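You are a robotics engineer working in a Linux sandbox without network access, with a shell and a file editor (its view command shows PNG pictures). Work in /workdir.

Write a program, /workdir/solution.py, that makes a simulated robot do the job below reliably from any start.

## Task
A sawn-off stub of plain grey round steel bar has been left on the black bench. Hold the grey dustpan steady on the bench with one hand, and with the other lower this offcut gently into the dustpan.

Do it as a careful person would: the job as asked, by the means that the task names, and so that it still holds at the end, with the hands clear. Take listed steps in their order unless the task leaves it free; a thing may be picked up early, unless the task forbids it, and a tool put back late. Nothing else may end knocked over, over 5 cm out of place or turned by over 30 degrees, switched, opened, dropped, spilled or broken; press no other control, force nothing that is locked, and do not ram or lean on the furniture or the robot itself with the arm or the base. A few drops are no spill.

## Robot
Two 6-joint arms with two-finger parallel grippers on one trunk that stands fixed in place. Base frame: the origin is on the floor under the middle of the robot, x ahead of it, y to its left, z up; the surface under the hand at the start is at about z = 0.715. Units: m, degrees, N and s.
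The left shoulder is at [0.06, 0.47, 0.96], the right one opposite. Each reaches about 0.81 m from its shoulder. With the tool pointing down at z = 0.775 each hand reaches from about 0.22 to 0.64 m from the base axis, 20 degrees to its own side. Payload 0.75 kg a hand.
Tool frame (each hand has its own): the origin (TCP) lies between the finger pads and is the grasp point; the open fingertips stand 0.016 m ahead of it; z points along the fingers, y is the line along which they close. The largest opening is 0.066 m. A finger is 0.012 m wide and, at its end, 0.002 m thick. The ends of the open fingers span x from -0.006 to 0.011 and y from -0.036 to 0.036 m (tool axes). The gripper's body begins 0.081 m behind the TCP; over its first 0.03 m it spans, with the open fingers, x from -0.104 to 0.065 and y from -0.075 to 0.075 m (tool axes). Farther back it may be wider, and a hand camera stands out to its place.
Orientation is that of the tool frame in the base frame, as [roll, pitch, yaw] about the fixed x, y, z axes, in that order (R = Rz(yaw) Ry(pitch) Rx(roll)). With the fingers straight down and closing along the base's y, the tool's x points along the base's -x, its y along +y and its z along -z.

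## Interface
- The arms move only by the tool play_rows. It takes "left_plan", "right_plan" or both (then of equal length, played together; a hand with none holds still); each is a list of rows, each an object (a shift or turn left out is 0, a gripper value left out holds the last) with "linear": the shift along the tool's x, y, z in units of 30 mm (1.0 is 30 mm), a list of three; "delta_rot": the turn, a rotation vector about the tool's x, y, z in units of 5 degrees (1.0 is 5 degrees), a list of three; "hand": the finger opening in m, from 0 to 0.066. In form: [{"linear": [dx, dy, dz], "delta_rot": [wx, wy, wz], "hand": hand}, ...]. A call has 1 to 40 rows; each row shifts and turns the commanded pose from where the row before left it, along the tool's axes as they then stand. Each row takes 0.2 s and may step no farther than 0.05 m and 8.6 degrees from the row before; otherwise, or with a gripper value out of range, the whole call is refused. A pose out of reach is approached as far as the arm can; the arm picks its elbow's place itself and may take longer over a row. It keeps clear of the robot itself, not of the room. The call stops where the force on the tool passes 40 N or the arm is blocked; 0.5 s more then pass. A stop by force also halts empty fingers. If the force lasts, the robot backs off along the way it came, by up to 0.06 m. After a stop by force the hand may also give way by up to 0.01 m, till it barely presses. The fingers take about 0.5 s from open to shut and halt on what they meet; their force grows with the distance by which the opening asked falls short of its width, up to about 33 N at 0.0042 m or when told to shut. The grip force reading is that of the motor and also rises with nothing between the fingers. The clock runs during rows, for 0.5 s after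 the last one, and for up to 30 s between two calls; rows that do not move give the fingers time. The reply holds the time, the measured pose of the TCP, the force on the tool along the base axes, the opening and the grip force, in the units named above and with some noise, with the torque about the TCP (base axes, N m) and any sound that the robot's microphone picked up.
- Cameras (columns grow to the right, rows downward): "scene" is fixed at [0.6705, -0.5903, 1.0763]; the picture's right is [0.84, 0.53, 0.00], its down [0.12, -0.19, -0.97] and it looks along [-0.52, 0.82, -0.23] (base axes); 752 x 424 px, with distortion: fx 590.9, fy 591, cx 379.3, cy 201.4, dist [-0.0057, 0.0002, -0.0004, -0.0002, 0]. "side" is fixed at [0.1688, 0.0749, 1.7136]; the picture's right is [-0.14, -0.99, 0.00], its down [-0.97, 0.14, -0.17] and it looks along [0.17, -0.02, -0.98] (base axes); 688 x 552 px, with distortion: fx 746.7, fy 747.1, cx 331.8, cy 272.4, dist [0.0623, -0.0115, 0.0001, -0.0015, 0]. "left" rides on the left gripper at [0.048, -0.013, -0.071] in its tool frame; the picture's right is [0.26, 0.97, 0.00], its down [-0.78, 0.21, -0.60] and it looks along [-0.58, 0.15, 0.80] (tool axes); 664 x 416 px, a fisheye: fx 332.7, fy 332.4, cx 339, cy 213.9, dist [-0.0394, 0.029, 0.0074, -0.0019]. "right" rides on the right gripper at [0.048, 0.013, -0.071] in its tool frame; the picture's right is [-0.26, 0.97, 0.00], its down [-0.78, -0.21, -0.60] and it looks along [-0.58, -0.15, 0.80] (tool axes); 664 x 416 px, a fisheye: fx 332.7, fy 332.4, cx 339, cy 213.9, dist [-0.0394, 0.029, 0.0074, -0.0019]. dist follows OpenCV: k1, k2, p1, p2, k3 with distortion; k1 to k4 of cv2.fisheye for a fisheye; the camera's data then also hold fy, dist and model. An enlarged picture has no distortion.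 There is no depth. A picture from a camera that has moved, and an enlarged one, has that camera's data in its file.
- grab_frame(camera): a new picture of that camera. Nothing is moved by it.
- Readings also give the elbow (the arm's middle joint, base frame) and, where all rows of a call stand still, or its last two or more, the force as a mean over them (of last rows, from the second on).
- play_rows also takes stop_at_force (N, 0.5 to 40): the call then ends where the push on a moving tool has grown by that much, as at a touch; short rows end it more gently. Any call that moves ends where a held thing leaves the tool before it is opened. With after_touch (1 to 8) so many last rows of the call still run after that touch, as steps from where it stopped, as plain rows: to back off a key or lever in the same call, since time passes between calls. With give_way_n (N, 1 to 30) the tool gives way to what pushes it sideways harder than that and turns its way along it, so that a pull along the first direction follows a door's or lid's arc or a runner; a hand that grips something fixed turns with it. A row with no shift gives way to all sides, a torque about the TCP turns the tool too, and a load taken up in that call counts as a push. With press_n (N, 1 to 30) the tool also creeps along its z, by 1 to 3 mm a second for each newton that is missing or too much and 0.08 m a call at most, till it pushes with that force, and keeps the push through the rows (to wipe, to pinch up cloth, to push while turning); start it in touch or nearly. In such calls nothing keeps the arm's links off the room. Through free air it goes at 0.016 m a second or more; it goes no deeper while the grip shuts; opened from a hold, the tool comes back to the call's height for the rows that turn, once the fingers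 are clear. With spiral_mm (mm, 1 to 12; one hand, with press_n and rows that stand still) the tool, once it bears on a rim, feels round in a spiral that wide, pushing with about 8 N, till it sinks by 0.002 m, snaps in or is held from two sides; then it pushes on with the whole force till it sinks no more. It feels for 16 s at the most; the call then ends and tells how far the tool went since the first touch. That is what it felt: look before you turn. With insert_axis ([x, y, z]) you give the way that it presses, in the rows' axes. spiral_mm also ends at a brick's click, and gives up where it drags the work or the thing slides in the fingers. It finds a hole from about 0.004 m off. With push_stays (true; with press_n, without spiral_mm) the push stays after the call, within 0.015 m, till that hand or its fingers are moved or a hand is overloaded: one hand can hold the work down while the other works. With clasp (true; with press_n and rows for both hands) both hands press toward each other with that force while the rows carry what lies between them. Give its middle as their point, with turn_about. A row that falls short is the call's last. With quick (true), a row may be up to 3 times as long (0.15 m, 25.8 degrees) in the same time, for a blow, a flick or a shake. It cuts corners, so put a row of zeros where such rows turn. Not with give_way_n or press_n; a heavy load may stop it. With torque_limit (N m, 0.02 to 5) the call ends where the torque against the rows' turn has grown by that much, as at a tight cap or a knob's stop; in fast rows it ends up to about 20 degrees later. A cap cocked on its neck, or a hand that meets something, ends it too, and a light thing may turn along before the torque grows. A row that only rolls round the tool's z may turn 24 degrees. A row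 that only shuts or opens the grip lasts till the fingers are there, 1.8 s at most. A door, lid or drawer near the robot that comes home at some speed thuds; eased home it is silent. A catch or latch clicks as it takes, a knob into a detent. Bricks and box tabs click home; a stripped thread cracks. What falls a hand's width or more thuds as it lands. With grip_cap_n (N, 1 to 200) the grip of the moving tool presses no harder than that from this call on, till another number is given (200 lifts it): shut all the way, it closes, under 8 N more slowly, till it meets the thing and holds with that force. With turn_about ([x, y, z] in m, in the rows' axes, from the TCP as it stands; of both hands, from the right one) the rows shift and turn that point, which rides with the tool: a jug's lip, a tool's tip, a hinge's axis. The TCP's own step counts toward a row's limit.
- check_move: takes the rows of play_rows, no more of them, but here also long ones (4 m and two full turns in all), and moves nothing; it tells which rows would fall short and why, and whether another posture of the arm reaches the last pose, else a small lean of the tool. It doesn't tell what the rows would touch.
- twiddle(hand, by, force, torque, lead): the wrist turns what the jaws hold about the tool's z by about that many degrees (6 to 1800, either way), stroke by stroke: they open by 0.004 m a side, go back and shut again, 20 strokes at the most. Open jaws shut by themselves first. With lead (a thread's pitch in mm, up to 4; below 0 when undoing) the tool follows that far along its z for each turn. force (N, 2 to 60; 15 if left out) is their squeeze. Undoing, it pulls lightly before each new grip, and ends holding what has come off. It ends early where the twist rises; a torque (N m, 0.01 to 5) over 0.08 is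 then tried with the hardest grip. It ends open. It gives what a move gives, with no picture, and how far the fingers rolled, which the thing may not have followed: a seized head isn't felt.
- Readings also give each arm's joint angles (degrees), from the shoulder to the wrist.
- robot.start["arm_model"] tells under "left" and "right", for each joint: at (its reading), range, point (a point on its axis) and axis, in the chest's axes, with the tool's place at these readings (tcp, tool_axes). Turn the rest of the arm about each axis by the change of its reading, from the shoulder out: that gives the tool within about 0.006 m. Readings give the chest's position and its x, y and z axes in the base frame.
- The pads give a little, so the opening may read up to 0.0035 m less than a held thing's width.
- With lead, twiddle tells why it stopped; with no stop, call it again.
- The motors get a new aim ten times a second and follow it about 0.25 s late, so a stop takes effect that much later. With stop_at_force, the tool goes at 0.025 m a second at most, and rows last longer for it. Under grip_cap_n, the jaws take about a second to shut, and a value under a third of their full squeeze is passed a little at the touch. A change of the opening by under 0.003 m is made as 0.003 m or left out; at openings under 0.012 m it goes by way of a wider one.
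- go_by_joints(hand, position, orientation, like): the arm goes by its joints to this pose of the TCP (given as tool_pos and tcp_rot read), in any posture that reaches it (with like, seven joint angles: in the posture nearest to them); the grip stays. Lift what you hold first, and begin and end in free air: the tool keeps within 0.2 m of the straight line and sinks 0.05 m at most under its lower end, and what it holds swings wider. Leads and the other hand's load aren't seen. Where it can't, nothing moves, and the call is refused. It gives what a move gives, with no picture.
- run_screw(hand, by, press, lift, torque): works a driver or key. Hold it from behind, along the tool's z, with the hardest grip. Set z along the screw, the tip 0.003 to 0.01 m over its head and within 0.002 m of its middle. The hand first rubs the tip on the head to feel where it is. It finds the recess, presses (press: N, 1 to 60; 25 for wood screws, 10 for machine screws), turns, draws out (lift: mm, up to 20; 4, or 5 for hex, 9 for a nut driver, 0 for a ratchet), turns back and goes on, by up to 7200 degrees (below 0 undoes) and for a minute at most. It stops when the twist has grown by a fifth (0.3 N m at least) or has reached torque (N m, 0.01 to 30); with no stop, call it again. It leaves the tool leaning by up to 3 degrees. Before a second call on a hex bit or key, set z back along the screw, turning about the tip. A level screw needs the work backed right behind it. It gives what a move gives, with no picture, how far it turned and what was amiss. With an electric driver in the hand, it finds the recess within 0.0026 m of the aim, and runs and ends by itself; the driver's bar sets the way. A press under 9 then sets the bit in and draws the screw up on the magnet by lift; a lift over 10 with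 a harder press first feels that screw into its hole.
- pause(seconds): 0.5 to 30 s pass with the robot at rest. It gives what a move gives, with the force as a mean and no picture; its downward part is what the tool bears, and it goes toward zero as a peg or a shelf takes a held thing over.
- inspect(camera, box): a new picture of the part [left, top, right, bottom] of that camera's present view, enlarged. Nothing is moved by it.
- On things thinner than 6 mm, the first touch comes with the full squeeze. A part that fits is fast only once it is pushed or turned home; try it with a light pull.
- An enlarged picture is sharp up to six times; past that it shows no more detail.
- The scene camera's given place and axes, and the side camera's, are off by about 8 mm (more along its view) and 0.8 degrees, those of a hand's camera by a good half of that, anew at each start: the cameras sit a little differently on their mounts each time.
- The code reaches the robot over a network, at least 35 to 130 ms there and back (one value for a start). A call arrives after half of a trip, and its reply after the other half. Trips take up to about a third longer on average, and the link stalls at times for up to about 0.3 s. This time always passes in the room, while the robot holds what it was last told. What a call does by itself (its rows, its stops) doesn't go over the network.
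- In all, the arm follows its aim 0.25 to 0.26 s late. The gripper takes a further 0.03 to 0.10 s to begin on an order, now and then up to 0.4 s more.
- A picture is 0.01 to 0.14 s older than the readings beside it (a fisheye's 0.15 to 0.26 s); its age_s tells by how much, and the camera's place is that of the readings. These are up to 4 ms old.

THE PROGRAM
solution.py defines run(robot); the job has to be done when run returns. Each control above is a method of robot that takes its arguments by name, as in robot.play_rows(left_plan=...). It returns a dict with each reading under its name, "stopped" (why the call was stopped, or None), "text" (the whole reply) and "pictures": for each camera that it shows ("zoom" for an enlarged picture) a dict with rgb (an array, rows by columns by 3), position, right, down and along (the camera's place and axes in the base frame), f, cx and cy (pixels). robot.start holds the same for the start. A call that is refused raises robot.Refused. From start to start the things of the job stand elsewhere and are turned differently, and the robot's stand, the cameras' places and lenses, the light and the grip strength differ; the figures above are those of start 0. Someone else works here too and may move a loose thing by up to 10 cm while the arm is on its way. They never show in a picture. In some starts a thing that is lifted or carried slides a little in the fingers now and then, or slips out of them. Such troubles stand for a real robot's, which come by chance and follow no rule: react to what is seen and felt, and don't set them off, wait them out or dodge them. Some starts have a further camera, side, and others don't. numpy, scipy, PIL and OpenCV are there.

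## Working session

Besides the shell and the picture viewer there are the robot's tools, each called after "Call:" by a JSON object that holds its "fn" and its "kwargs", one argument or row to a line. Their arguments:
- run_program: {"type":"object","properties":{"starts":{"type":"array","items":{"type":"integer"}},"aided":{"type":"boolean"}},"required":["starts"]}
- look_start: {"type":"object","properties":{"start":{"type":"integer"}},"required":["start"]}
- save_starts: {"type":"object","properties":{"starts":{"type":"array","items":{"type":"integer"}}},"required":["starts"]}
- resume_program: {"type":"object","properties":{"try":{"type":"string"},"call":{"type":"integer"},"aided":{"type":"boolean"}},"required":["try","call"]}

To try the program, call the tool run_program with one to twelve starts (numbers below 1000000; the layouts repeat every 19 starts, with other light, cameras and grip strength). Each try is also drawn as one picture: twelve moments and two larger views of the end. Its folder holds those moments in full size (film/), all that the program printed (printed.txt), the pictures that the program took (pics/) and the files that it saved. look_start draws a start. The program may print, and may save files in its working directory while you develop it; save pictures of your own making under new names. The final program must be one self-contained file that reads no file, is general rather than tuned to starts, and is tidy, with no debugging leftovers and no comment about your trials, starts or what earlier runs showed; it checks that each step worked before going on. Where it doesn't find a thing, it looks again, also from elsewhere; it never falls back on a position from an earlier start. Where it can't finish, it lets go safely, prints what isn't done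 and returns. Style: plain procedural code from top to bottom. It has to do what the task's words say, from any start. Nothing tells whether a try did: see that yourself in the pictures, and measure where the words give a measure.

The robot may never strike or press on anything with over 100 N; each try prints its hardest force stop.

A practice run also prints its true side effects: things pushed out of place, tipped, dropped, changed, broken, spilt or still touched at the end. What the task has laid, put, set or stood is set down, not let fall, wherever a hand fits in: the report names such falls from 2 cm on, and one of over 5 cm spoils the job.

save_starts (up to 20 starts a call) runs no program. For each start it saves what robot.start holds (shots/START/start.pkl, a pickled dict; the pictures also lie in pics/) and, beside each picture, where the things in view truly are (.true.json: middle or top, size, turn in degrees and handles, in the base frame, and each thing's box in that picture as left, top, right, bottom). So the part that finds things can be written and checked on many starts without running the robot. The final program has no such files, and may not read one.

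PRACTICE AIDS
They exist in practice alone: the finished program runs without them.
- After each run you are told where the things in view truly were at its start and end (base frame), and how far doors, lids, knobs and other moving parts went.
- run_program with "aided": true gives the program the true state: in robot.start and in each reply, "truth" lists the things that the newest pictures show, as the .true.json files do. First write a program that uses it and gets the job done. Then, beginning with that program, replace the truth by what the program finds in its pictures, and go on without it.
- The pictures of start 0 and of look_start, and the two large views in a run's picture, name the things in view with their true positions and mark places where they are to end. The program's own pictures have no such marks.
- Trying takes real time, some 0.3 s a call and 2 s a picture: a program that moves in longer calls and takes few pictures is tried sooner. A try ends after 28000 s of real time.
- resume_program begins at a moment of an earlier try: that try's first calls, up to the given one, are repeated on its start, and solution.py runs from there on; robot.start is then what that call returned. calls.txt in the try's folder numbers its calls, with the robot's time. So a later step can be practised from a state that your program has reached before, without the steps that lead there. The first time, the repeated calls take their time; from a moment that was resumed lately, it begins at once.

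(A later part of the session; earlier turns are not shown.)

```bash
cd /workdir/dev; cat p6_job.py
```

```text
# ---------------------------------------------------------------- the job

def make_plan(state):
    """Chooses the grips. A hold on the dustpan is kept, unless it is now in the way."""
    if state["hold"]:
        plan = choose_plan(state, state["hold"]["carrier"], state["hold"]["hold"][None])
        if plan["cost"] < BARRED and has_pan(state, plan):
            return plan
        release_pan(state)
    return min((choose_plan(state, carrier, pan_holds()) for carrier in HANDS),
               key=lambda plan: plan["cost"])


def has_pan(state, plan):
    """Whether the holding hand is at its grip, with as much between the fingers as it should have."""
    hand, thickness = plan["holder"], plan["hold"][6]
    miss = hold_pose(hand, state["pan"], plan["hold"]) - pose_of(state, hand)
    return (np.linalg.norm(miss[:3]) < 0.025
            and thickness - 0.0025 < opening_of(state, hand) < 1.3 * thickness + 0.004)


def hold_pan(state, plan):
    """Grips the dustpan where it stands. Tells whether the fingers have it."""
    hand, hold = plan["holder"], plan["hold"]
    if not travel(state, hand, backed(hold_pose(hand, state["pan"], hold), WAY_IN)):
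        return False
    for distance, tolerance in APPROACH:
        loosen(state, "pan", 0.2 * DOUBTS["pan"])
        if not (observe(state, look(state, hand), "pan")
                and steer(state, hand, backed(hold_pose(hand, state["pan"], hold), distance), tolerance)):
            return False
    relax(state, hand)
    set_fingers(state, hand, 0.0, PAN_SQUEEZE)
    loosen(state, "pan", 0.3 * DOUBTS["pan"])
    return has_pan(state, plan)


def release_pan(state):
    if state["hold"]:
        let_go(state, state["hold"]["holder"])
        state["hold"] = None


def pick_bar(state, plan):
    """Grips the offcut. Tells whether the fingers have it."""
    hand = plan["carrier"]
    if not travel(state, hand, backed(pick_pose(hand, state["bar"], plan["pick"]), WAY_IN)):
        return False
    for distance, tolerance in APPROACH:
        view = look(state, hand)
        loosen(state, "bar", 0.5 * DOUBTS["bar"])
        if not observe(state, view, "bar"):
            return False
        observe(state, without_bar(state, view, "bar"), "pan")
        if not steer(state, hand, backed(pick_pose(hand, state["bar"], plan["pick"]), distance), tolerance):
            return False
    if abs(set_fingers(state, hand, 0.0) - 2 * BAR_RADIUS) > 0.004:
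        return False
    pose = pose_of(state, hand)
    load = np.array([state["bar"][:3] - pose[:3], state["bar"][3:]]) @ tool_axes(pose) * [1, 0, 1]
    state.update(supposing(state, "load", load.ravel()))
    loosen(state, hand + " arm", LOAD_SAG)
    return True


def has_bar(state, hand):
    return abs(opening_of(state, hand) - 2 * BAR_RADIUS) < 0.008


def check_load(state, hand):
    """Looks how far the offcut has slid in the fingers, and where the dustpan is from here."""
    view, down = look(state, hand), np.r_[-UP @ tool_axes(pose_of(state, hand)), 0, 0, 0]
    trials = [supposing(state, "load", state["load"] + slide * down) for slide in np.arange(5) * 0.008]
    supports = [observe(trial, view, "load") for trial in trials]
    state.update(trials[np.argmax(supports)])
    observe(state, without_bar(state, view, "load"), "pan")


def foot_of(state, poses):
    """The point under the held offcut's middle at the height of its lowest edge."""
    bar = held_bar(state["load"], poses[..., :3], tool_axes(poses))
    upright = np.minimum(np.abs(bar[..., 5:]), 1)
    return bar[..., :3] - (BAR_LENGTH / 2 * upright + BAR_RADIUS * np.sqrt(1 - upright ** 2)) * UP


def at_carry_height(state, poses):
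    """The poses raised or lowered till the held offcut just clears what lies under it."""
    foot = foot_of(state, poses)
    return moved(poses, (BENCH + carry_height(state, foot) - foot[..., 2])[..., None] * UP)


def needs_new_grip(state, pose):
    """Whether the offcut has slid down to the fingertips while there is free bench under it."""
    foot = foot_of(state, pose)
    return (pose[2] - foot[2] > BAR_LENGTH - 0.003 and carry_height(state, foot) <= CARRY_HEIGHT
            and not over_pan(state["pan"], foot, -0.08))


def carry_bar(state, hand, goal):
    """Carries the offcut, low and a stretch at a time, till the hand is over the goal. It ends
    sooner if the offcut is lost or slides far, the way is barred or the arm is stopped twice."""
    def cost(poses):
        poses = at_carry_height(state, poses)
        height = foot_of(state, poses)[..., 2] - BENCH
        return way_cost(state, hand, poses) + stretch_cost(hand, poses) + (height / 0.04) ** 4

    stops = 0
    for _ in range(16):
        if stops >= 2 or not has_bar(state, hand):
            return
        check_load(state, hand)
        pose = pose_of(state, hand)
        if way_length((goal - pose) * [1, 1, 0, 1, 1, 1]) < 0.015 or needs_new_grip(state, pose):
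            return
        corners, costs = route(cost, pose, np.r_[goal[:2], pose[2], goal[3:]], [1, 1, 0, 4, 0, 0])
        if not passable(costs):
            return
        path = np.vstack([line(*ends, 0.012) for ends in zip([pose, *corners], corners)])
        here, path = at_carry_height(state, pose), at_carry_height(state, path[:10])
        too_low = min(here[2], path[:3, 2].min()) > pose[2] + 0.012
        stops += not follow(state, hand, [here] if too_low else path, 0.015)


def lower_bar(state, hand):
    """Lowers the offcut in small steps till it sinks no more and its weight is taken off the hand.
    Tells whether it then stands on the dustpan's floor or, beside the dustpan, on the bench."""
    held_back = 0.0
    for _ in range(50):
        pose = pose_of(state, hand)
        foot = foot_of(state, pose)
        gap = foot[2] - BENCH - PAN_FLOOR * over_pan(state["pan"], foot, 0.0)
        push = state["readings"][hand + "_wrist_force"][2]
        if held_back > 0.0045 and push > (0 if gap < 0.012 else 8) or gap < -0.02:
            return abs(gap) < 0.012
        step = max(0.002, 0.4 * (gap - 0.008))
        if not (follow(state, hand, [moved(pose, -step * UP)], 0.003) and has_bar(state, hand)):
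            return False
        sunk = pose[2] - pose_of(state, hand)[2]
        held_back = 0.0 if sunk > 0.6 * step or push < -4 else held_back + step - sunk
    return False


def place_bar(state, plan):
    """Lifts the gripped offcut and lowers it into the held dustpan. Tells whether that worked;
    if it did not, the offcut is set back on the bench."""
    hand, origin = plan["carrier"], pose_of(state, plan["carrier"])
    angles = np.r_[plan["heading"], plan["pick"][1:]]
    follow(state, hand, [moved(origin, (CARRY_HEIGHT + LIFT_SAG) * UP)], 0.008)
    carry_bar(state, hand, pads_at(hand, from_pan(state["pan"], plan["spot"]), angles))
    inside = over_pan(state["pan"], foot_of(state, pose_of(state, hand)), BAR_RADIUS + 0.015)
    if inside and has_bar(state, hand) and has_pan(state, plan) and lower_bar(state, hand):
        return True
    carry_bar(state, hand, origin)
    if has_bar(state, hand):
        lower_bar(state, hand)
    return False


def take_step(state):
    """Takes hold of the dustpan or, once that is held, brings the offcut and lets go of both.
    Returns what went wrong, or None."""
    plan = make_plan(state)
    if plan["cost"] >= BARRED:
        return "the dustpan and the offcut cannot both be reached"
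    if not state["hold"]:
        if hold_pan(state, plan):
            state["hold"] = plan
            return None
        let_go(state, plan["holder"])
        state["failed"].append(hold_pose(plan["holder"], state["pan"], plan["hold"]))
        return "the dustpan was not gripped"
    gripped = pick_bar(state, plan)
    if gripped:
        state["lowered"] = place_bar(state, plan)
    let_go(state, plan["carrier"])
    if gripped and state["lowered"]:
        release_pan(state)
        return None
    state["failed"].append(pick_pose(plan["carrier"], state["bar"], plan["pick"]))
    return "the offcut was not lowered into the dustpan" if gripped else "the offcut was not gripped"


def run(robot):
    state = {name: np.zeros(6) for name in DOUBTS}
    state.update({"covariance": np.diag(np.concatenate(list(DOUBTS.values())) ** 2 + 1e-12),
                  "robot": robot, "readings": robot.start,
                  "pan found": False, "hold": None, "lowered": False, "failed": []})
    learn_room(state)
    for _ in range(MOST_STEPS):
        if not survey(state):
            release_pan(state)
            trouble = "the offcut was not found" if state["pan found"] else "the dustpan was not found"
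        elif state["lowered"] and over_pan(state["pan"], state["bar"][:3], 0.015):
            print("Done: the offcut was lowered into the dustpan and is seen there.")
            return
        else:
            trouble = take_step(state)
        if trouble:
            print(f"Setback: {trouble}.")
    release_pan(state)
    if state["lowered"]:
        print("Not confirmed: the offcut was lowered into the dustpan, but was not seen there after.")
    else:
        print("Not done: the offcut has not been lowered into the dustpan.")
```

```bash
cd /workdir/dev; cat p2_pictures.py
```

```text
# ---------------------------------------------------------------- outlines

def straight_edges(edges):
    """Points along edges given as (start, end, bright side, count), each with the step to the
    next one and its bright side."""
    parts = []
    for start, end, bright, count in edges:
        step = np.subtract(end, start) / count
        points = start + (np.arange(count)[:, None] + 0.5) * step
        parts.append(np.broadcast_arrays(points, step, bright))
    return np.concatenate(parts, 1)


def finger_edges(side, opening):
    """The three straight edges of a finger's outline (tool frame), each with the way out of it."""
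    corners = np.array([[0.0157, 0.0150, -0.0170], [0.0092, 0.0010, 0.0160],
                        [0.0101, -0.0007, 0.0160], [-0.0005, -0.0007, 0.0160],
                        [-0.0160, 0.0033, -0.0288]])
    corners[:, 1] = side * (corners[:, 1] + opening / 2)
    return [(corners[0], corners[1], (1, side, 0)), (corners[2], corners[3], (0, -side, 1)),
            (corners[3], corners[4], (-1, -side, 0))]


def behind_walls(points, eye):
    """Whether the dustpan's walls hide points from the eye, all in the dustpan's frame."""
    hidden = np.zeros(len(points), bool)
    for axis, wall in ((0, PAN_BACK), (1, -PAN_HALF), (1, PAN_HALF)):
        share = (wall - points[:, axis]) / (eye[axis] - points[:, axis] + 1e-9)
        x, y, z = (points + share[:, None] * (eye - points)).T
        hidden |= ((share > 0) & (share < 1) & (np.abs(wall - points[:, axis]) > 0.002)
                   & (z < wall_height(x)) & (x > PAN_BACK - 0.001) & (np.abs(y) < PAN_HALF + 0.001))
    return hidden


def pan_outline(eye):
    """The dustpan's edges as they are seen from a point in its own frame."""
    edges = [((PAN_FLOOR_END, -0.116, PAN_FLOOR), (PAN_FLOOR_END, 0.116, PAN_FLOOR), (-1, 0, 0), 22)]
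    facing = [True]
    behind = PAN_BACK - eye[0] > 0.2 * eye[2]
    for side in (-1, 1):
        y, inward = side * PAN_HALF, (0, -side, 0)
        beside = side * eye[1] - PAN_HALF > 0.2 * eye[2]
        corner, foot = (PAN_BACK, y, PAN_RIM), (PAN_BACK + 0.001, y - side * 0.001, 0)
        flank = side * HANDLE_RADIUS * unit(np.cross(HANDLE_END - HANDLE_ROOT, eye - HANDLE_ROOT))
        edges += [(corner, (PAN_KNEE, y, PAN_RIM), inward, 6),
                  ((PAN_KNEE, y, PAN_RIM), (PAN_WALL_END, y, PAN_FLOOR), inward, 16),
                  (foot, (PAN_WALL_END, foot[1], 0), (0, -side, 1), 16),
                  (corner, (PAN_BACK, side * 0.018, PAN_RIM), (1, 0, 0), 10),
                  (foot, (foot[0], side * 0.03, 0), (1, 0, 1), 6),
                  (foot, corner, (1, -side, 0), 3),
                  (HANDLE_ROOT + flank, HANDLE_END + flank, -flank, 14)]
        facing += [True, not beside, beside, True, behind, beside != behind, True]
    points, steps, bright = straight_edges(edges)
    facing = np.repeat(facing, [edge[3] for edge in edges])
    return points, steps, bright, facing & ~behind_walls(points, eye)


def bar_outline(bars, eye, count=36):
    """The two rims and the two flanks of offcuts as they are seen from a point."""
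    middle, axis = bars[..., None, :3], unit(bars[..., None, 3:])
    first = unit(np.cross(axis, [0.5, 0.5, 0.7]))
    angles = np.arange(count)[:, None] * 2 * np.pi / count
    spokes = np.cos(angles) * first + np.sin(angles) * np.cross(axis, first)
    along = dot(eye - middle, axis)
    aside = eye - middle - along[..., None] * axis
    cosine = np.minimum(BAR_RADIUS / np.linalg.norm(aside, axis=-1, keepdims=True), 1)
    spaced = np.linspace(-0.43, 0.43, count // 3)[:, None] * BAR_LENGTH
    parts = []
    for end in (-1, 1):
        face_seen, flank_seen = end * along > BAR_LENGTH / 2, dot(spokes, aside) > BAR_RADIUS
        facing = (face_seen != flank_seen) | face_seen & (end * axis[..., 2] > 0.7)
        out = cosine * unit(aside) + end * np.sqrt(1 - cosine ** 2) * np.cross(axis, unit(aside))
        parts += [(middle + end * BAR_LENGTH / 2 * axis + BAR_RADIUS * spokes,
                   np.cross(axis, spokes) * BAR_RADIUS * angles[1], -spokes, facing[..., None]),
                  (middle + BAR_RADIUS * out + spaced * axis,
                   axis * 3 * BAR_LENGTH / count, -out, cosine < 0.8)]
    points, steps, inward, facing = np.concatenate([np.broadcast_arrays(*part) for part in parts], -2)
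    return points, steps, inward, facing[..., 0] > 0


def outline(state, view, thing):
    """Points on a thing's edges (base frame), their steps, their bright sides, and which of them
    face the camera."""
    if thing == "bar":
        points, steps, inward, facing = bar_outline(state["bar"], view["position"])
        hidden = behind_walls(to_pan(state["pan"], points), to_pan(state["pan"], view["position"]))
        return points, steps, inward, facing & ~hidden
    if thing == "load":
        return bar_outline(held_bar(state["load"], *view["tool"]), view["position"])
    if thing == "pan":
        origin, axes = from_pan(state["pan"], [0, 0, 0]), turn(state["pan"][2] * UP)
        points, steps, bright, facing = pan_outline(to_pan(state["pan"], view["position"]))
    else:
        origin, axes = view["tool"]
        points, steps, bright = straight_edges([(*edge, 12) for side in (-1, 1)
                                                for edge in finger_edges(side, OPEN)])
        facing = np.ones(len(points), bool)
    return origin + points @ axes.T, steps @ axes.T, bright @ axes.T, facing


# ---------------------------------------------------------------- pictures

def project(view, points):
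    """Pixels of points; those that the lens cannot show fall far outside the picture."""
    local = (points - view["position"]) @ view["axes"].T
    x, y, z = local[..., 0], local[..., 1], local[..., 2]
    k = view["dist"]
    off_axis = np.hypot(x, y) + 1e-12
    angle = np.arctan2(off_axis, z)
    if view["fisheye"]:
        a2 = angle ** 2
        scale = angle * (1 + a2 * (k[0] + a2 * (k[1] + a2 * (k[2] + a2 * k[3])))) / off_axis
        u, v = x * scale, y * scale
    else:
        u, v = x / np.maximum(z, 1e-3), y / np.maximum(z, 1e-3)
        r2 = u * u + v * v
        scale = 1 + r2 * (k[0] + r2 * (k[1] + r2 * k[4]))
        u, v = (u * scale + 2 * k[2] * u * v + k[3] * (r2 + 2 * u * u),
                v * scale + 2 * k[3] * u * v + k[2] * (r2 + 2 * v * v))
    pixels = np.stack([u, v], -1) * view["focal"] + view["centre"]
    return np.where((angle < 1.08)[..., None], pixels, -1000.0)


def pixel_rays(view, pixels):
    lens = np.diag(np.r_[view["focal"], 1.0])
    lens[:2, 2] = view["centre"]
    undistort = cv2.fisheye.undistortPoints if view["fisheye"] else cv2.undistortPoints
    flat = undistort(pixels.reshape(-1, 1, 2).astype(float), lens, view["dist"]).reshape(-1, 2)
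    return unit(np.c_[flat, np.ones(len(flat))] @ view["axes"])


def sample(image, pixels):
    """Values of an image at a list or a grid of pixels; zero outside of it."""
    grid = pixels.reshape(-1, pixels.shape[-2], 2).astype(np.float32)
    values = cv2.remap(image, grid, None, cv2.INTER_LINEAR)
    return values.reshape(pixels.shape[:-1] + image.shape[2:])


def shows(view, pixels):
    return sample(view["clear"], pixels) > 0.99


def placed(state, view):
    """The view with its camera, and the tool that it rides on, where they are believed to be."""
    position, axes = view["given"]
    shift, twist = (state[view["camera"] + " camera"] + state["picture"]).reshape(2, 3) @ axes
    position, axes = position + shift, axes @ turn(twist).T
    if view["camera"] not in HANDS:
        return dict(view, position=position, axes=axes)
    tool = true_tool(view["reading"], state[view["camera"] + " arm"])
    rotation = tool[1] @ view["reading"][1].T
    return dict(view, position=tool[0] + rotation @ (position - view["reading"][0]),
                axes=axes @ rotation.T, tool=tool)


def without_robot(state, view):
    """The view with the robot's arms, fingers and deck masked out."""
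    height, width = view["grey"].shape
    grid = np.stack(np.meshgrid(np.arange(1.5, width, 4), np.arange(1.5, height, 4)), -1)
    rays, eye = pixel_rays(view, grid), view["position"]
    hidden = rays @ view["axes"][2] < np.cos(1.05)
    near, far = np.sort([(DECK_LOW - eye) / (rays + 1e-9), (DECK_HIGH - eye) / (rays + 1e-9)], 0)
    hidden |= np.maximum(near.max(1), 0) < far.min(1)
    for hand in HANDS:
        if view["camera"] != hand:
            balls = arm_balls(hand, pose_of(state, hand), opening_of(state, hand)) - eye
            grazing = np.sqrt(np.maximum(dot(balls, balls) - ARM_RADII ** 2, 0))
            hidden |= (rays @ balls.T > grazing).any(1)
            continue
        position, axes = view["tool"]
        lens = (eye - position) @ axes
        for side in (-1, 1):
            inside = np.ones(len(rays), bool)
            for start, end, outward in finger_edges(side, opening_of(state, hand)):
                normal = unit(np.cross(start - lens, end - lens))
                inside &= rays @ (axes @ normal) * np.sign(normal @ outward) < 0.012
            hidden |= inside
    clear = (~hidden).reshape(grid.shape[:2]).astype(np.float32)
    return dict(view, clear=np.pad(cv2.resize(clear, (width, height))[3:-3, 3:-3], 3))


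def without_bar(state, view, thing):
    """The view with the offcut, on the bench ("bar") or in the hand ("load"), masked out."""
    view = placed(state, view)
    pixels = project(view, outline(state, view, thing)[0])
    pixels = pixels[pixels[:, 0] > -1000].astype(np.int32)
    if len(pixels) < 3:
        return view
    clear = cv2.fillConvexPoly(view["clear"].copy(), cv2.convexHull(pixels), 0)
    return dict(view, clear=cv2.polylines(clear, [cv2.convexHull(pixels)], True, 0, 12))


def view_of(state, camera, picture):
    """Makes a picture ready for use. Open fingers in it tell how its camera is mounted."""
    rgb = np.asarray(picture["rgb"], np.float32)
    view = {"camera": camera, "rgb": rgb, "grey": cv2.GaussianBlur(rgb.mean(2), (0, 0), 0.8),
            "clear": np.ones(rgb.shape[:2], np.float32),
            "given": (np.array(picture["position"]),
                      np.array([picture["right"], picture["down"], picture["along"]])),
            "focal": np.array([picture["f"], picture.get("fy", picture["f"])]),
            "centre": np.array([picture["cx"], picture["cy"]]),
            "dist": np.array(picture.get("dist", np.zeros(5)), float),
            "fisheye": picture.get("model") == "fisheye"}
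    if camera in HANDS:
        view["reading"] = read_tool(state["readings"], camera)
        if opening_of(state, camera) > OPEN - 0.0005:
            observe(state, view, "fingers")
    return without_robot(state, placed(state, view))


# ---------------------------------------------------------------- learning from pictures

def slots(name):
    return 6 * list(DOUBTS).index(name) + np.arange(6)


def loosen(state, name, doubt):
    """Allows for a change of about this size in what is believed of something."""
    added = np.zeros(len(state["covariance"]))
    added[slots(name)] = np.square(doubt) + 1e-12
    state["covariance"] = state["covariance"] + np.diag(added)


def supposing(state, name, values):
    """A copy of the state in which nothing is known of something but these rough values."""
    kept = np.ones(len(state["covariance"]))
    kept[slots(name)] = 0
    state = {**state, name: np.array(values), "covariance": state["covariance"] * np.outer(kept, kept)}
    loosen(state, name, DOUBTS[name])
    return state


def edges_near(view, pixels, normals, reach, either_way):
    """The clearest steps from bright to dark along each normal: how far off, and how clear."""
    offsets = np.arange(-int(reach) - 2.0, int(reach) + 3.0)
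    line = pixels[:, None] + normals[:, None] * offsets[:, None]
    across = (normals[:, ::-1] * [1, -1])[:, None]
    grey = sum(sample(view["grey"], line + k * across) for k in (-1.5, 0, 1.5)) / 3
    drop = grey[:, :-2] - grey[:, 2:]
    drop = np.abs(drop) if either_way else drop
    before, here, after = drop[:, :-2], drop[:, 1:-1], drop[:, 2:]
    contrast = here / (np.minimum(grey[:, 2:-2], 60 if either_way else 255) + 15)
    peak = (here >= before) & (here > after) & (contrast > 0.04) & shows(view, line[:, 2:-2])
    fine = np.where(peak, 0.5 * (before - after) / np.minimum(before - 2 * here + after, -1e-6), 0)
    clearness = np.where(peak, contrast ** 2 / (contrast ** 2 + 0.01), 0)
    best = np.argsort(-clearness, 1)[:, :6]
    return np.take_along_axis(offsets[2:-2] + fine, best, 1), np.take_along_axis(clearness, best, 1)


def snap(slopes, offsets, clearness, start, tries, reaches):
    """Pulls several tries at a change of values from start onto the edges, ever more closely.
    Returns the best change, and how much of the outline it brings onto an edge."""
    for reach in reaches:
        pull = clearness * np.exp(-0.5 * ((offsets - (tries @ slopes.T)[..., None]) / reach) ** 2)
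        match, aims = pull.max(-1), offsets[np.arange(len(offsets)), pull.argmax(-1)]
        weighted = slopes.T * match[:, None] / (2 * reach) ** 2
        information = weighted @ slopes + np.eye(len(start))
        tries = np.linalg.solve(information, weighted @ aims[..., None] - start[:, None])[..., 0]
    best = np.argmax(match.sum(1) - 0.3 * dot(start + tries, start + tries))
    return tries[best], match[best].sum(), information[best]


def observe(state, view, thing):
    """Fits a thing's outline to a view and, if it matches, corrects all that is believed by it,
    as a Kalman filter does. Returns how well the view bears the thing out, from 0 to 1."""
    def believing(change):
        return {**state, **dict(zip(DOUBTS, (mean + gain @ change).reshape(-1, 6)))}

    def drawn(change):
        camera = placed(believing(change), view)
        points, steps, bright, facing = outline(believing(change), camera, thing)
        pixels, ahead, inside = project(camera, points + 1e-4 * np.array([0 * steps, steps, bright]))
        return pixels, (ahead - pixels) * 1e4, inside - pixels, facing

    names = (thing, view["camera"] + " camera", view["camera"] + " arm", "picture")
    used = np.concatenate([slots(name) for name in names if name in DOUBTS])
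    mean, covariance = np.concatenate([state[name] for name in DOUBTS]), state["covariance"]
    gain = np.linalg.solve(np.linalg.cholesky(covariance[np.ix_(used, used)]), covariance[used]).T
    change, random = np.zeros(len(used)), np.random.default_rng(0)
    for scatter, count in ((1.2, 60), (0.4, 20), (0.0, 1)):
        pixels, steps, inward, facing = drawn(change)
        normals = unit(steps)[:, ::-1] * [1, -1]
        normals *= -np.sign(dot(inward, normals))[:, None]
        weights = facing * shows(view, pixels) * np.minimum(np.linalg.norm(steps, axis=1) / 4, 1)
        slopes = np.array([dot(drawn(change + nudge)[0] - pixels, normals) * 100 * (weights > 0)
                           for nudge in np.eye(len(used)) / 100]).T
        doubt = min(scatter * np.sqrt(weights @ dot(slopes, slopes) / (weights.sum() + 1e-9)), 30)
        offsets, clearness = edges_near(view, pixels, normals, 2.5 * doubt + 6, thing in ("bar", "load"))
        step, matched, information = snap(
            slopes, offsets, clearness * weights[:, None], change,
            np.linspace(0, scatter ** 4, count)[:, None] ** 0.25 * random.normal(size=(count, len(used))),
            np.geomspace(0.35 * doubt + 2.5, 0.05 * doubt + 1.5, 8))
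        change = change + step
    match, in_sight = matched / max(weights.sum(), 12), np.count_nonzero(weights) / facing.sum()
    if match < 0.5 or change @ change > 36:
        return 0.0
    learnt = gain @ (np.eye(len(used)) - np.linalg.inv(information)) @ gain.T
    state.update(supposing(dict(believing(change), covariance=covariance - learnt), "picture", np.zeros(6)))
    return (2 * match - 1) * in_sight
```

```bash
cd /workdir/dev; cat p3_things.py; cat footer.py; cat replay.py; cat t12.py; cat t13.py; cat off.py; cat brief.py
```

```text
# ---------------------------------------------------------------- searching

def bench_grid(cell, height):
    xs, ys = np.arange(AREA[0], AREA[1], cell), np.arange(AREA[2], AREA[3], cell)
    return np.stack(np.meshgrid(xs, ys, [BENCH + height], indexing="ij"), -1)[:, :, 0]


def slope_map(view, cell, height):
    """Seen from above at this height: the way in which the picture gets brighter, up to length 1."""
    pixels = project(view, bench_grid(cell, height))
    light = np.log(sample(view["grey"], pixels) + 15)
    slope = np.stack([ndimage.gaussian_filter(light, 1.2, order) for order in ((1, 0), (0, 1))])
    clear = ndimage.binary_erosion(shows(view, pixels), iterations=2)
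    return slope * clear / (np.hypot(*slope) + 0.06)


def outline_score(slopes, cell, points, inward):
    """For each place on the bench, how well an outline set down there follows the slopes."""
    score = np.zeros(slopes[0].shape[1:], np.float32)
    rows, columns = score.shape
    for slope, (i, j), way in zip(slopes, np.round(points[:, :2] / cell).astype(int), inward):
        source = slope[:, max(i, 0):rows + min(i, 0), max(j, 0):columns + min(j, 0)]
        score[max(-i, 0):rows + min(-i, 0), max(-j, 0):columns + min(-j, 0)] += (
            float(way[0]) * source[0] + float(way[1]) * source[1])
    return score / len(points)


def pan_guesses(views):
    """The likeliest places of the dustpan, each with the views in the order of their support."""
    cell, yaws = 0.006, np.radians(np.arange(0, 360, 5))
    heights = np.array([PAN_FLOOR, PAN_RIM / 2, PAN_RIM])
    points, _, inward, facing = pan_outline(UP)
    points, inward = points[facing][::2], unit(inward[facing][::2])
    levels = np.abs(points[:, 2:] - heights).argmin(1)
    scores = []
    for view in views:
        maps = [slope_map(view, cell, height) for height in heights]
        scores.append(np.stack([
            outline_score([maps[level] for level in levels], cell,
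                          points @ turn(yaw * UP).T, inward @ turn(yaw * UP).T) for yaw in yaws]))
    joint = sum(ndimage.maximum_filter(score, (3, 9, 9), mode="wrap") ** 2 for score in scores)
    joint = ndimage.uniform_filter(joint, 3, mode="wrap")
    guesses = []
    for _ in range(3):
        near = np.zeros(joint.shape, bool)
        near.flat[joint.argmax()] = True
        near = ndimage.maximum_filter(near, (5, 13, 13), mode="wrap")
        order = np.argsort([-score[near].max() for score in scores])
        for first, best in enumerate(order):
            k, i, j = np.unravel_index(np.where(near, scores[best], -1).argmax(), joint.shape)
            guesses.append(([AREA[0] + i * cell, AREA[2] + j * cell, yaws[k], 0, 0, 0],
                            [views[n] for n in np.roll(order, -first)]))
        joint[near] = 0
    return guesses


def plain_grey(view, points):
    """Whether a view shows a plain grey, much paler than the bench, at these points."""
    bench = project(view, bench_grid(0.02, 0.0))
    bench = np.percentile(np.r_[50, sample(view["grey"], bench)[shows(view, bench)]], 30)
    pixels, patch = project(view, points), np.ones((7, 7))
    red, green, blue = np.moveaxis(sample(cv2.blur(view["rgb"], patch.shape), pixels), -1, 0)
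    uneven = sample(cv2.dilate(view["grey"], patch) - cv2.erode(view["grey"], patch), pixels)
    grey = (red + blue) / 2
    return (shows(view, pixels) & (grey > 1.5 * bench) & (uneven < 0.35 * grey)
            & (np.abs(green - grey) < 0.09 * grey) & (np.abs(red - blue) < 0.33 * grey))


def pale_floor(state, view):
    """Whether a view shows mostly plain grey where the dustpan's floor is believed to be."""
    floor = itertools.product(np.linspace(-0.02, 0.11, 6), np.linspace(-0.1, 0.1, 9), [PAN_FLOOR])
    view, floor = placed(state, view), from_pan(state["pan"], list(floor))
    return plain_grey(view, floor).sum() > 0.4 * shows(view, project(view, floor)).sum()


def find_pan(state, views):
    """Searches the bench for the dustpan. Tells whether it was found. A held one is taken to be
    where it was gripped, unless the views clearly show it elsewhere."""
    best, found = 0.35, None
    if state["hold"]:
        found = dict(state)
        best += sum(observe(found, view, "pan") for view in views)
    for guess, ranked in pan_guesses([placed(state, view) for view in views]):
        trial = supposing(state, "pan", guess)
        support = sum(observe(trial, view, "pan") * pale_floor(trial, view) for view in ranked)
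        if support > best:
            best, found = support, trial
        if best > SURE:
            break
    state.update(found or {})
    return found is not None


def bar_scores(view, bars):
    """How well the outlines of offcuts in these poses run along a view's edges."""
    light = cv2.GaussianBlur(np.log(view["grey"] + 15), (0, 0), 1.5)
    slope = np.dstack([cv2.Sobel(light, -1, 1, 0), cv2.Sobel(light, -1, 0, 1)]) / 8
    slope *= (view["clear"] / (np.linalg.norm(slope, axis=-1) + 0.015))[..., None]
    points, steps, _, facing = bar_outline(bars, view["position"], 15)
    pixels = project(view, points)
    way, slope = unit(project(view, points + 0.01 * steps) - pixels), sample(slope, pixels)
    fit = np.abs(dot(slope, way[..., ::-1] * [1, -1])) - np.abs(dot(slope, way))
    return (fit * facing).sum(-1) / facing.sum(-1)


def bar_guesses(views, pan, axes):
    """The likeliest poses of the offcut, with one of these axes, on the bench or in the dustpan."""
    height = half_height(np.r_[0, 0, 0, axes[0]])
    places = bench_grid(0.004, height)
    places[over_pan(pan, places, 0.0), 2] += PAN_FLOOR
    free = ((np.linalg.norm(places[..., :2], axis=-1) < REACH)
            & (rim_gaps(pan, places).min(-1) > BAR_RADIUS - 0.012))
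    scores = np.zeros((len(views), len(axes)) + places.shape[:2])
    for view, score in zip(views, scores):
        likely = plain_grey(view, places + height * UP) & free
        for k, axis in enumerate(axes if likely.any() else []):
            score[k][likely] = bar_scores(view, np.hstack(np.broadcast_arrays(places[likely], axis)))
    joint = (ndimage.maximum_filter(scores.clip(0), (1, 1, 5, 5)) ** 2).sum(0) * scores.max(0)
    guesses = []
    for _ in range(4):
        k, i, j = np.unravel_index(joint.argmax(), joint.shape)
        guesses.append((np.r_[places[i, j], axes[k]], [views[n] for n in np.argsort(-scores[:, k, i, j])]))
        joint[:, np.linalg.norm(places - places[i, j], axis=-1) < 0.02] = 0
    return guesses


def find_bar(state, views):
    """Searches for the offcut, standing or else lying. Tells whether it was found."""
    views = [placed(state, view) for view in views]
    lying = [turn(yaw * UP)[0] for yaw in np.radians(np.arange(0, 180, 15))]
    best, found = 0.35, None
    for axes, handicap in (([UP], 0.0), (lying, 0.2)):
        for guess, ranked in bar_guesses(views, state["pan"], axes):
            trial = supposing(state, "bar", guess)
            loosen(trial, "bar", np.r_[0, 0, 0, 0.15, 0.15, 0] * (axes is lying))
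            body = guess[:3] + np.outer([0, 1], half_height(guess) * UP)
            support = sum(observe(trial, view, "bar") for view in ranked if plain_grey(view, body).any())
            if support - handicap > best:
                best, found = support - handicap, trial
        if best > SURE:
            break
    state.update(found or {})
    return found is not None


# ---------------------------------------------------------------- obstacles

def distance_map(filled):
    if not filled.any():
        return np.ones(filled.shape)
    return ndimage.distance_transform_edt(~filled) * MAP_CELL


def map_value(grid, points):
    cells = np.round((points[..., :2] - [AREA[0], AREA[2]]) / MAP_CELL).astype(int)
    cells = np.clip(cells, 0, np.array(grid.shape) - 1)
    return grid[cells[..., 0], cells[..., 1]]


def find_clutter(views, pan, bar):
    """A map of the distance to the nearest other thing that is paler or more coloured than the bench."""
    places = bench_grid(MAP_CELL, 0.015)
    odd, seen = 0, 0
    for view in views:
        pixels = project(view, places)
        clear, colour = shows(view, pixels), sample(view["rgb"], pixels)
        if clear.sum() > 1000:
            grey = colour.mean(-1)
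            bench = np.median(colour[clear & (grey <= np.percentile(grey[clear], 70))], 0)
            ratio = (colour + 10) / (bench + 10)
            odd = odd + (clear & ((ratio.min(-1) > 1.7) | (ratio.max(-1) > 1.4 * ratio.min(-1))))
            seen = seen + clear
    filled = ndimage.uniform_filter(odd / np.maximum(seen, 1.0), 5) > 0.5
    known = over_pan(pan, places, -0.025) | (np.linalg.norm(places - bar[:3], axis=-1) < 0.06)
    return distance_map(filled & ~known)


def upright_edges(view, cell):
    """For each place on the bench: whether the view shows a long upright edge over it, and
    whether it shows the space over it at all."""
    light = np.log(view["grey"] + 15)
    gx, gy = cv2.Sobel(light, -1, 1, 0) / 8, cv2.Sobel(light, -1, 0, 1) / 8
    tensor = cv2.GaussianBlur(np.dstack([gx * gx, gx * gy, gy * gy]), (0, 0), 2.0)
    lined, seen = 0, 0
    for height in np.arange(0.02, 0.30, 0.02):
        points = bench_grid(cell, height)
        pixels = project(view, points)
        u, v = np.moveaxis(unit(project(view, points + 1e-3 * UP) - pixels), -1, 0)
        xx, xy, yy = np.moveaxis(sample(tensor, pixels), -1, 0)
        along = xx * u * u + 2 * xy * u * v + yy * v * v
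        clear = shows(view, pixels)
        lined = lined + (clear & (along < 0.08 * (xx + yy)) & (xx + yy > 1e-4))
        seen = seen + clear
    return (seen >= 6) & (lined >= 0.75 * seen), seen >= 6


def find_tall(views):
    """A map of the distance to the nearest tall thing, as two or more views agree on it."""
    agree, deny = 0, False
    for view in views:
        lined, seen = upright_edges(view, MAP_CELL)
        distance = distance_map(lined)
        agree = agree + (distance < 0.011)
        deny = deny | (ndimage.binary_erosion(seen, iterations=4) & (distance > 0.035))
    off_deck = bench_grid(MAP_CELL, 0)[..., 0] > DECK_HIGH[0] + 0.08
    patches, _ = ndimage.label((agree >= 2) & ~deny & off_deck)
    large = np.bincount(patches.ravel()) * MAP_CELL ** 2 > 0.003
    return distance_map(large[patches] & (patches > 0))




# ---- dev logging (not in the final file)
import pickle as _pk, time as _tm, traceback as _tb
class _Proxy:
    def __init__(s, robot):
        s.r = robot; s.start = robot.start; s.Refused = robot.Refused
        s.f = open('log.pkl', 'wb'); _pk.dump(('start', {}, robot.start), s.f)
    def __getattr__(s, n):
        def call(**k):
            try: r = getattr(s.r, n)(**k)
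            except s.Refused as e:
                _pk.dump((n, k, str(e)), s.f); s.f.flush(); raise
            _pk.dump((n, k, r), s.f); s.f.flush(); return r
        return call
_run = run
def run(robot):
    _run(_Proxy(robot))
# replay.py RUNDIR [cur] : replays a logged try through its own solution.py (or the current parts), tracing calls. env LO/HI limit, Q=1 quiet
import sys,pickle,glob,os,time,re,numpy as np,cv2
sys.path.append('/workdir')
from mont import mont
np.set_printoptions(precision=1,suppress=True,linewidth=220)
def read_log(d):
    L=[];f=open(d+'/log.pkl','rb')
    while True:
        try: L.append(pickle.load(f))
        except EOFError: return L
class End(BaseException): pass
class Fake:
    class Refused(Exception): pass
    def __init__(s,L): s.L=L;s.i=0;s.start=L[0][2];s.truth={};s.upd(s.start)
    def upd(s,r):
        for t in r.get('truth',[]): s.truth[t['name']]=t
    def __getattr__(s,n):
        def call(**k):
            s.i+=1
            if s.i>=len(s.L) or s.L[s.i][0]!=n: raise End('diverged at %d'%s.i)
            r=s.L[s.i][2]
            if isinstance(r,str): raise s.Refused(r)
            s.upd(r);return r
        return call
def I(v): return ','.join('%.0f'%x for x in np.ravel(v))
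def F(v): return ','.join('%.1f'%x for x in np.ravel(v))
def P(p): return np.r_[p[:3]*1000,np.degrees(p[3:])]
def replay(d,cur=False,out=print,draw=True,quiet=False):
    src=''.join(open(f).read() for f in sorted(glob.glob('/workdir/dev/p[0-9]_*.py'))) if cur else open(d+'/solution.py').read().split('# ---- dev logging')[0]
    if 'state["fit"]' not in src: src=re.sub(r'(\n    match, in_sight = .*\n)',r'\1    state["fit"] = match, in_sight, change @ change, weights.sum(), believing(change)\n',src)
    src=src.replace('state["fit"] = ','FIT[:] = ');FIT=[]
    G={'FIT':FIT};open('/tmp/rep_src.py','w').write(src);exec(compile(src,'/tmp/rep_src.py','exec'),G)
    R=Fake(read_log(d));ims=[];names=[];depth=[0];S={};calls=[]
    G['print']=lambda *a:out(R.i,'PRINT',*a)
    def pic(view,pts,tag):
        if not draw: return
        im=view['rgb'][...,::-1].astype('u1').copy();m=view['clear']<.99;im[m,2]=np.minimum(im[m,2].astype(int)+50,255)
        if pts is not None:
            for u in G['project'](view,pts): cv2.circle(im,tuple(np.round(u).astype(int).tolist()),2,(0,0,255),-1)
        if names and names[-1].split()[:2]==[str(R.i),tag.split()[0]]: old=ims.pop();im[(old==(0,0,255)).all(-1)]=(0,255,0);tag=names.pop().split(' ',1)[1]+' '+tag.split(' ',1)[1]
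        ims.append(im);names.append('%d %s'%(R.i,tag))
    def wrapf(n,post,hide=False):
        if n not in G: return
        f=G[n]
        def g(*a,**k):
            before=dict(a[0]) if isinstance(a[0],dict) else None
            depth[0]+=hide;t=time.process_time();r=f(*a,**k);depth[0]-=hide;S['t']=time.process_time()-t
            if not depth[0]:
                if before is not None: calls.append(dict(fn=n,i=R.i,before=before,after=dict(a[0]),args=a[1:],result=r,truth=dict(R.truth)))
                else: calls.append(dict(fn=n,i=R.i,args=a,result=r,truth=dict(R.truth)))
                post(r,*a,**k)
            elif n=='observe': S.setdefault('obs',[]).append((a[1]['camera'],r,*FIT[:3],FIT[4][a[2]].copy()))
            return r
        G[n]=g
    def pe(s):
        p=R.truth.get('dustpan')
        return 'panE '+F(np.r_[(s['pan'][:2]-p['centre'][:2])*1000,np.degrees(G['wrap'](s['pan'][2]-np.radians(p['yaw'])))]) if p else ''
    def be(b):
        t=R.truth.get('steel blank')
        return 'barE '+F((b[:3]-t['centre'])*1000+[0,0,0])+' tilt %s foot %.0f'%(t['tilt'],t['foot_top_z'][0]*1000-715) if t else ''
    def held(s,h): p=G['pose_of'](s,h);return G['held_bar'](s['load'],p[:3],G['tool_axes'](p))
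    def ob(r,s,v,thing):
        b=calls[-1]['before'];new=FIT[4];v2=G['placed'](new,v);p,_,_,f=G['outline'](new,v2,thing)
        if (thing!='fingers' or not r) and (thing!='load' or r): pic(v2,p[f],v['camera']+' '+thing+('' if r else '!'))
        if thing=='fingers' and r or quiet and r or thing=='load': return
        d={'pan':lambda:F((new['pan']-b['pan'])[:3]*[1000,1000,57.3])+' '+pe(s),'bar':lambda:F((new['bar']-b['bar'])[:3]*1000)+' '+be(s['bar']),'load':lambda:F(new['load'][:3]*1000),'fingers':lambda:''}[thing]()
        h=v['camera'];dh=' hand '+F((G['pose_of'](new,h)-G['pose_of'](b,h))[:3]*1000) if h in G['HANDS'] else ''
        out(R.i,'  obs',thing,h,'%.2f m%.2f s%.2f c%.0f'%(r,*FIT[:3]),'d',d+dh)
    wrapf('observe',ob)
    def os_(): return ' '.join('%s%s%.2f/%.2f/%.0f'%(o[0][:2],' ' if o[1] else '!',*o[2:5]) for o in S.pop('obs',[]))
    def fp(r,s,views,*a):
        out(R.i,'find_pan',r,'%.1fs'%S['t'],I(s['pan'][:3]*[1000,1000,57.3]),pe(s),os_())
    wrapf('find_pan',fp,True)
    def fb(r,s,views,*a):
        O=S.pop('obs',[]);near=lambda o:np.linalg.norm(o[5][:3]-s['bar'][:3])<.02 and abs(o[5][3:]@s['bar'][3:])>.9
        S['obs']=[o for o in O if near(o)][:4]
        out(R.i,'find_bar',r,'%.1fs'%S['t'],I(s['bar'][:3]*1000),F(s['bar'][3:]),be(s['bar']),os_(),'other %.2f'%max([0]+[o[1] for o in O if not near(o)]))
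        for v in views:
            v=G['placed'](s,v);pic(v,np.vstack([p[f] for p,_,_,f in(G['outline'](s,v,t) for t in('pan','bar')[:1+r])]),v['camera']+' survey')
    wrapf('find_bar',fb,True)
    wrapf('find_tall',lambda *a:0)
    def mp(r,s): S['state']=s;out(R.i,'plan %.1fs cost %.2f'%(S['t'],r['cost']),*((r['carrier'],'hold',I(P(r['hold'][:6])),'pick',I(np.degrees(r['pick'])),'spot',I(r['spot']*1000),round(np.degrees(r['heading']))) if 'hold' in r else ()))
    wrapf('make_plan',mp)
    wrapf('route',lambda r,*a:S.update(rc=r[1].max(),rt=S['t']))
    def tv(r,s,h,g):
        S['state']=s
        if not(quiet and r): out(R.i,'travel',h,r,I(P(g)),'maxcost %.1f %.1fs'%(S['rc'],S['rt']),'arm',F(np.degrees(s[h+' arm'])))
    wrapf('travel',tv)
    wrapf('steer',lambda r,s,h,g,*a:quiet and r or out(R.i,' steer',h,r,I(P(g)),'miss',F(P(g-G['pose_of'](s,h)))))
    wrapf('set_fingers',lambda r,s,h,*a:out(R.i,'fingers',h,a,r,s['readings'][h+'_grasp_force']))
    for n in('hold_pan','pick_bar','carry_bar','lower_bar','survey','set_aside'): wrapf(n,lambda r,s,*a,n=n:out(R.i,n.upper(),r,'t',s['readings']['clock']))
    def cl(r,s,h):
        p=G['pose_of'](s,h);f=G['foot_of'](s,p);out(R.i,' load',r,F(s['load'][:3]*1000),'lean',F(np.degrees(held(s,h)[3:5])),'foot %.1f'%(1000*f[2]-715),'inpan',I(G['to_pan'](s['pan'],f)[:2]*1000),be(held(s,h)))
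    wrapf('check_load',cl)
    def fo(r,s,h,c,*a,**k):
        if a and a[0]<=0.003 and not quiet: out(R.i,'   low foot %.1f'%(1000*G['foot_of'](s,G['pose_of'](s,h))[2]-715),'F',s['readings'].get(h+'_wrist_force'))
    wrapf('follow',fo)
    try: G['run'](R)
    except End as e: out(e)
    return dict(G=G,ims=ims,names=names,state=S.get('state'),calls=calls,R=R)
if __name__=='__main__':
    d=glob.glob('/workdir/runs/'+sys.argv[1])[0]
    lo=int(os.environ.get('LO',0));hi=int(os.environ.get('HI',9999))
    o=replay(d,'cur' in sys.argv,lambda *a:print(*a) if not isinstance(a[0],int) or lo<=a[0]<=hi else 0,quiet='Q' in os.environ)
    keep=[k for k,n in enumerate(o['names']) if lo<=int(n.split()[0])<=hi];o['ims']=[cv2.resize(o['ims'][k],(664,416)) for k in keep];o['names']=[o['names'][k] for k in keep]
    n=len(keep)
    if n: cv2.imwrite('/workdir/v/b.jpg',mont(o['ims'][:24],4 if n>9 else 3 if n>4 else 2,480 if n>4 else 664,o['names']))
from off import *
for s in range(int(sys.argv[1]),int(sys.argv[2])):
    d,th=load(s);st=fresh(d);st.update({'pan':true_pan(th),'bar':np.r_[th['steel blank']['centre'],0,0,1],'pan found':True,'hold':None,'failed':[],'tall':distance_map(ndimage.binary_dilation(true_post(th),iterations=2))})
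    t=time.time();p=make_plan(st);h=p['carrier'];g=pads_at(h,from_pan(st['pan'],p['spot']),np.r_[p['heading'],p['pick'][1:]])
    print(s,'%.1fs %.2f'%(time.time()-t,p['cost']),h,'pan',(st['pan'][:3]*[1000,1000,57.3]).round(),'hold',(p['hold'][:6]*([1000]*3+[57.3]*3)).round(),'pick',np.degrees(p['pick'][:2]).round(),'spot',p['spot'][:2]*1000,'span %.3f'%np.linalg.norm(arm_joints(h,g)[1]-SHOULDER[h]))
# tall maps of logged runs
from off import *
def room_views(d,skip=(),upto=4):
    L=read_log(d);st=fresh(L[0][2]);th={}
    for n,k,r in L[:12]:
        for t in r.get('truth',[]): th[t['name']]=t
    V=views_of(st,L[0][2],skip);st['pan found']=find_pan(st,V)
    for n,k,r in L[1:upto+1]:
        if n=='play_rows': st['readings']=r
        elif k['camera'] in HANDS: V.append(view_of(st,k['camera'],r['pictures'][k['camera']]));observe(st,V[-1],'pan')
    return st,[placed(st,v) for v in V],th
def tall_im(st,V,th,tall):
    im=np.zeros(tall.shape+(3,),int)
    for v in V: im[upright_edges(v,MAP_CELL)[0]]+={'scene':(0,110,110),'side':(110,110,0),'left':(0,110,0),'right':(140,0,0)}[v['camera']]
    im[tall==0]+=(0,0,200);p=true_post(th);im[p&~ndimage.binary_erosion(p)]=255;p=over_pan(st['pan'],bench_grid(MAP_CELL,0),0);im[p&~ndimage.binary_erosion(p)]=150
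    return cv2.resize(im.clip(0,255).astype('u1')[::-1,::-1],None,fx=2,fy=2,interpolation=0)
if __name__=='__main__':
    ims=[];names=[]
    for d in sorted(sum((glob.glob('/workdir/runs/'+g) for g in sys.argv[1].split(',')),[])):
        st,V,th=room_views(d,sys.argv[2:]);ims.append(tall_im(st,V,th,find_tall(V)));names.append(d[-11:])
    cv2.imwrite('/workdir/v/b.jpg',mont(ims,3,500,names))
# offline helpers
import sys,glob,pickle,json,time,os,re
import numpy as np,cv2
sys.path.append('/workdir')
from mont import mont
src=''.join(open(f).read() for f in sorted(glob.glob('/workdir/dev/p[0-9]_*.py')))
if 'state["fit"]' not in src: src=re.sub(r'(\n    match, in_sight = .*\n)',r'\1    state["fit"] = match, in_sight, change @ change, weights.sum(), believing(change)\n',src)
src=src.replace('state["fit"] = ','FIT[:] = ');FIT=[]
open('/tmp/sol_all.py','w').write(src)
exec(compile(src,'/tmp/sol_all.py','exec'))
np.set_printoptions(precision=1,suppress=True,linewidth=200)
def load(s):
    d=pickle.load(open(f'/workdir/shots/{s}/start.pkl','rb'));th={}
    for f in glob.glob(f'/workdir/shots/{s}/pics/*.true.json'):
        for t in json.load(open(f))['things']: th[t['name']]=t
    return d,th
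def read_log(d):
    L=[];f=open(d+'/log.pkl','rb')
    while True:
        try: L.append(pickle.load(f))
        except EOFError: return L
def fresh(d):
    return dict({n:np.zeros(6) for n in DOUBTS},readings=d,hold=None,failed=[],covariance=np.diag(np.concatenate(list(DOUBTS.values()))**2+1e-12))
def views_of(st,d,skip=()): return [view_of(st,c,p) for c,p in d['pictures'].items() if c not in skip]
def true_pan(th): t=th['dustpan'];return np.r_[t['centre'][:2],np.radians(t['yaw']),0,0,0]
def pan_err(st,th): e=st['pan'][:3]-true_pan(th)[:3];return np.r_[e[:2]*1000,np.degrees(wrap(e[2]))]
def bgr(v,mask=True):
    im=v['rgb'][...,::-1].astype('u1').copy()
    if mask: m=v['clear']<.99;im[m,2]=np.minimum(im[m,2].astype(int)+50,255)
    return im
def dots(im,px,col=(0,0,255),r=1):
    for u in px: cv2.circle(im,tuple(np.round(u).astype(int).tolist()),r,col,-1)
    return im
def draw(st,v,thing,im=None,col=(0,0,255),r=2):
    v=placed(st,v);p,_,_,f=outline(st,v,thing);return dots(bgr(v) if im is None else im,project(v,p[f]),col,r)
def true_post(th):
    t=th.get('pocket tray',{'yaw':-90,'centre':[0.492,-0.27,0.72]});R=turn(np.radians(t['yaw']+90)*UP);l=(bench_grid(MAP_CELL,0)-t['centre'])@R
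    return (l[...,0]>.051)&(l[...,0]<.141)&(l[...,1]>.22)&(l[...,1]<.31)
OBS=[];_observe=observe
def observe(st,v,thing):
    r=_observe(st,v,thing);OBS.append((thing,v['camera'],r,*FIT[:4],FIT[4][thing].copy() if thing in DOUBTS else None));return r
def obs_str(o): return '%s%s %.2f/%.2f/%.0f'%(o[1][:2],'' if o[2] else '!',o[3],o[4],o[5])
# brief.py 'GLOB' : one-line facts per logged (aided) try
from replay import *
import re
for d in sorted(glob.glob('/workdir/runs/'+sys.argv[1]),key=lambda d:(d.split('_')[0],int(re.findall(r'\d+',d)[-1]))):
    L=read_log(d);T={};pz=[];bz=[];bt=[];pt=[];P=[];W=[]
    for i,(n,k,r) in enumerate(L):
        if isinstance(r,str): print('REFUSED',r);continue
        for t in r.get('truth',[]):
            if t['name']=='dustpan': pz.append(t['centre'][2]);pt.append(t['tilt']);P.append(t['centre'][:2]+[t['yaw']])
            if t['name']=='steel blank': bz.append(t['foot_top_z'][0]);bt.append(t['tilt']);B=t['centre']
        for h in('left','right'):
            if k.get(h+'_plan',[{}])[0].get('hand')==0: W.append('%s%.1f/%.0fN'%(h[0],r[h+'_gripper_width']*1000,r[h+'_grasp_force']))
        if r.get('stopped'): W.append('[%d %s]'%(i,r['stopped'].split(':')[1].split(';')[0]))
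        s=[l for l in r.get('text','').split('\n') if re.search('sound|heard|thud|micro',l)]
        if s: W.append('[%d %s]'%(i,s))
    if not P: print(d.split('/')[-1],list(L[0][2]['pictures'])[3:],*W);continue
    a=np.radians(P[-1][2]);e=np.array(B[:2])-P[-1][:2];loc=np.array([e@[np.cos(a),np.sin(a)],e@[-np.sin(a),np.cos(a)]])*1000
    print(d.split('/')[-1],'' if 'side' in L[0][2]['pictures'] else 'NOSIDE','pan dz%.0f t%d'%((max(pz)-pz[0])*1000,max(pt)),(np.array(P[-1])-P[0])*[1000,1000,1],'bar zmax %.0f tmax %d end'%(max(bz)*1000-715,max(bt)),loc.round(),bt[-1],*W)
```

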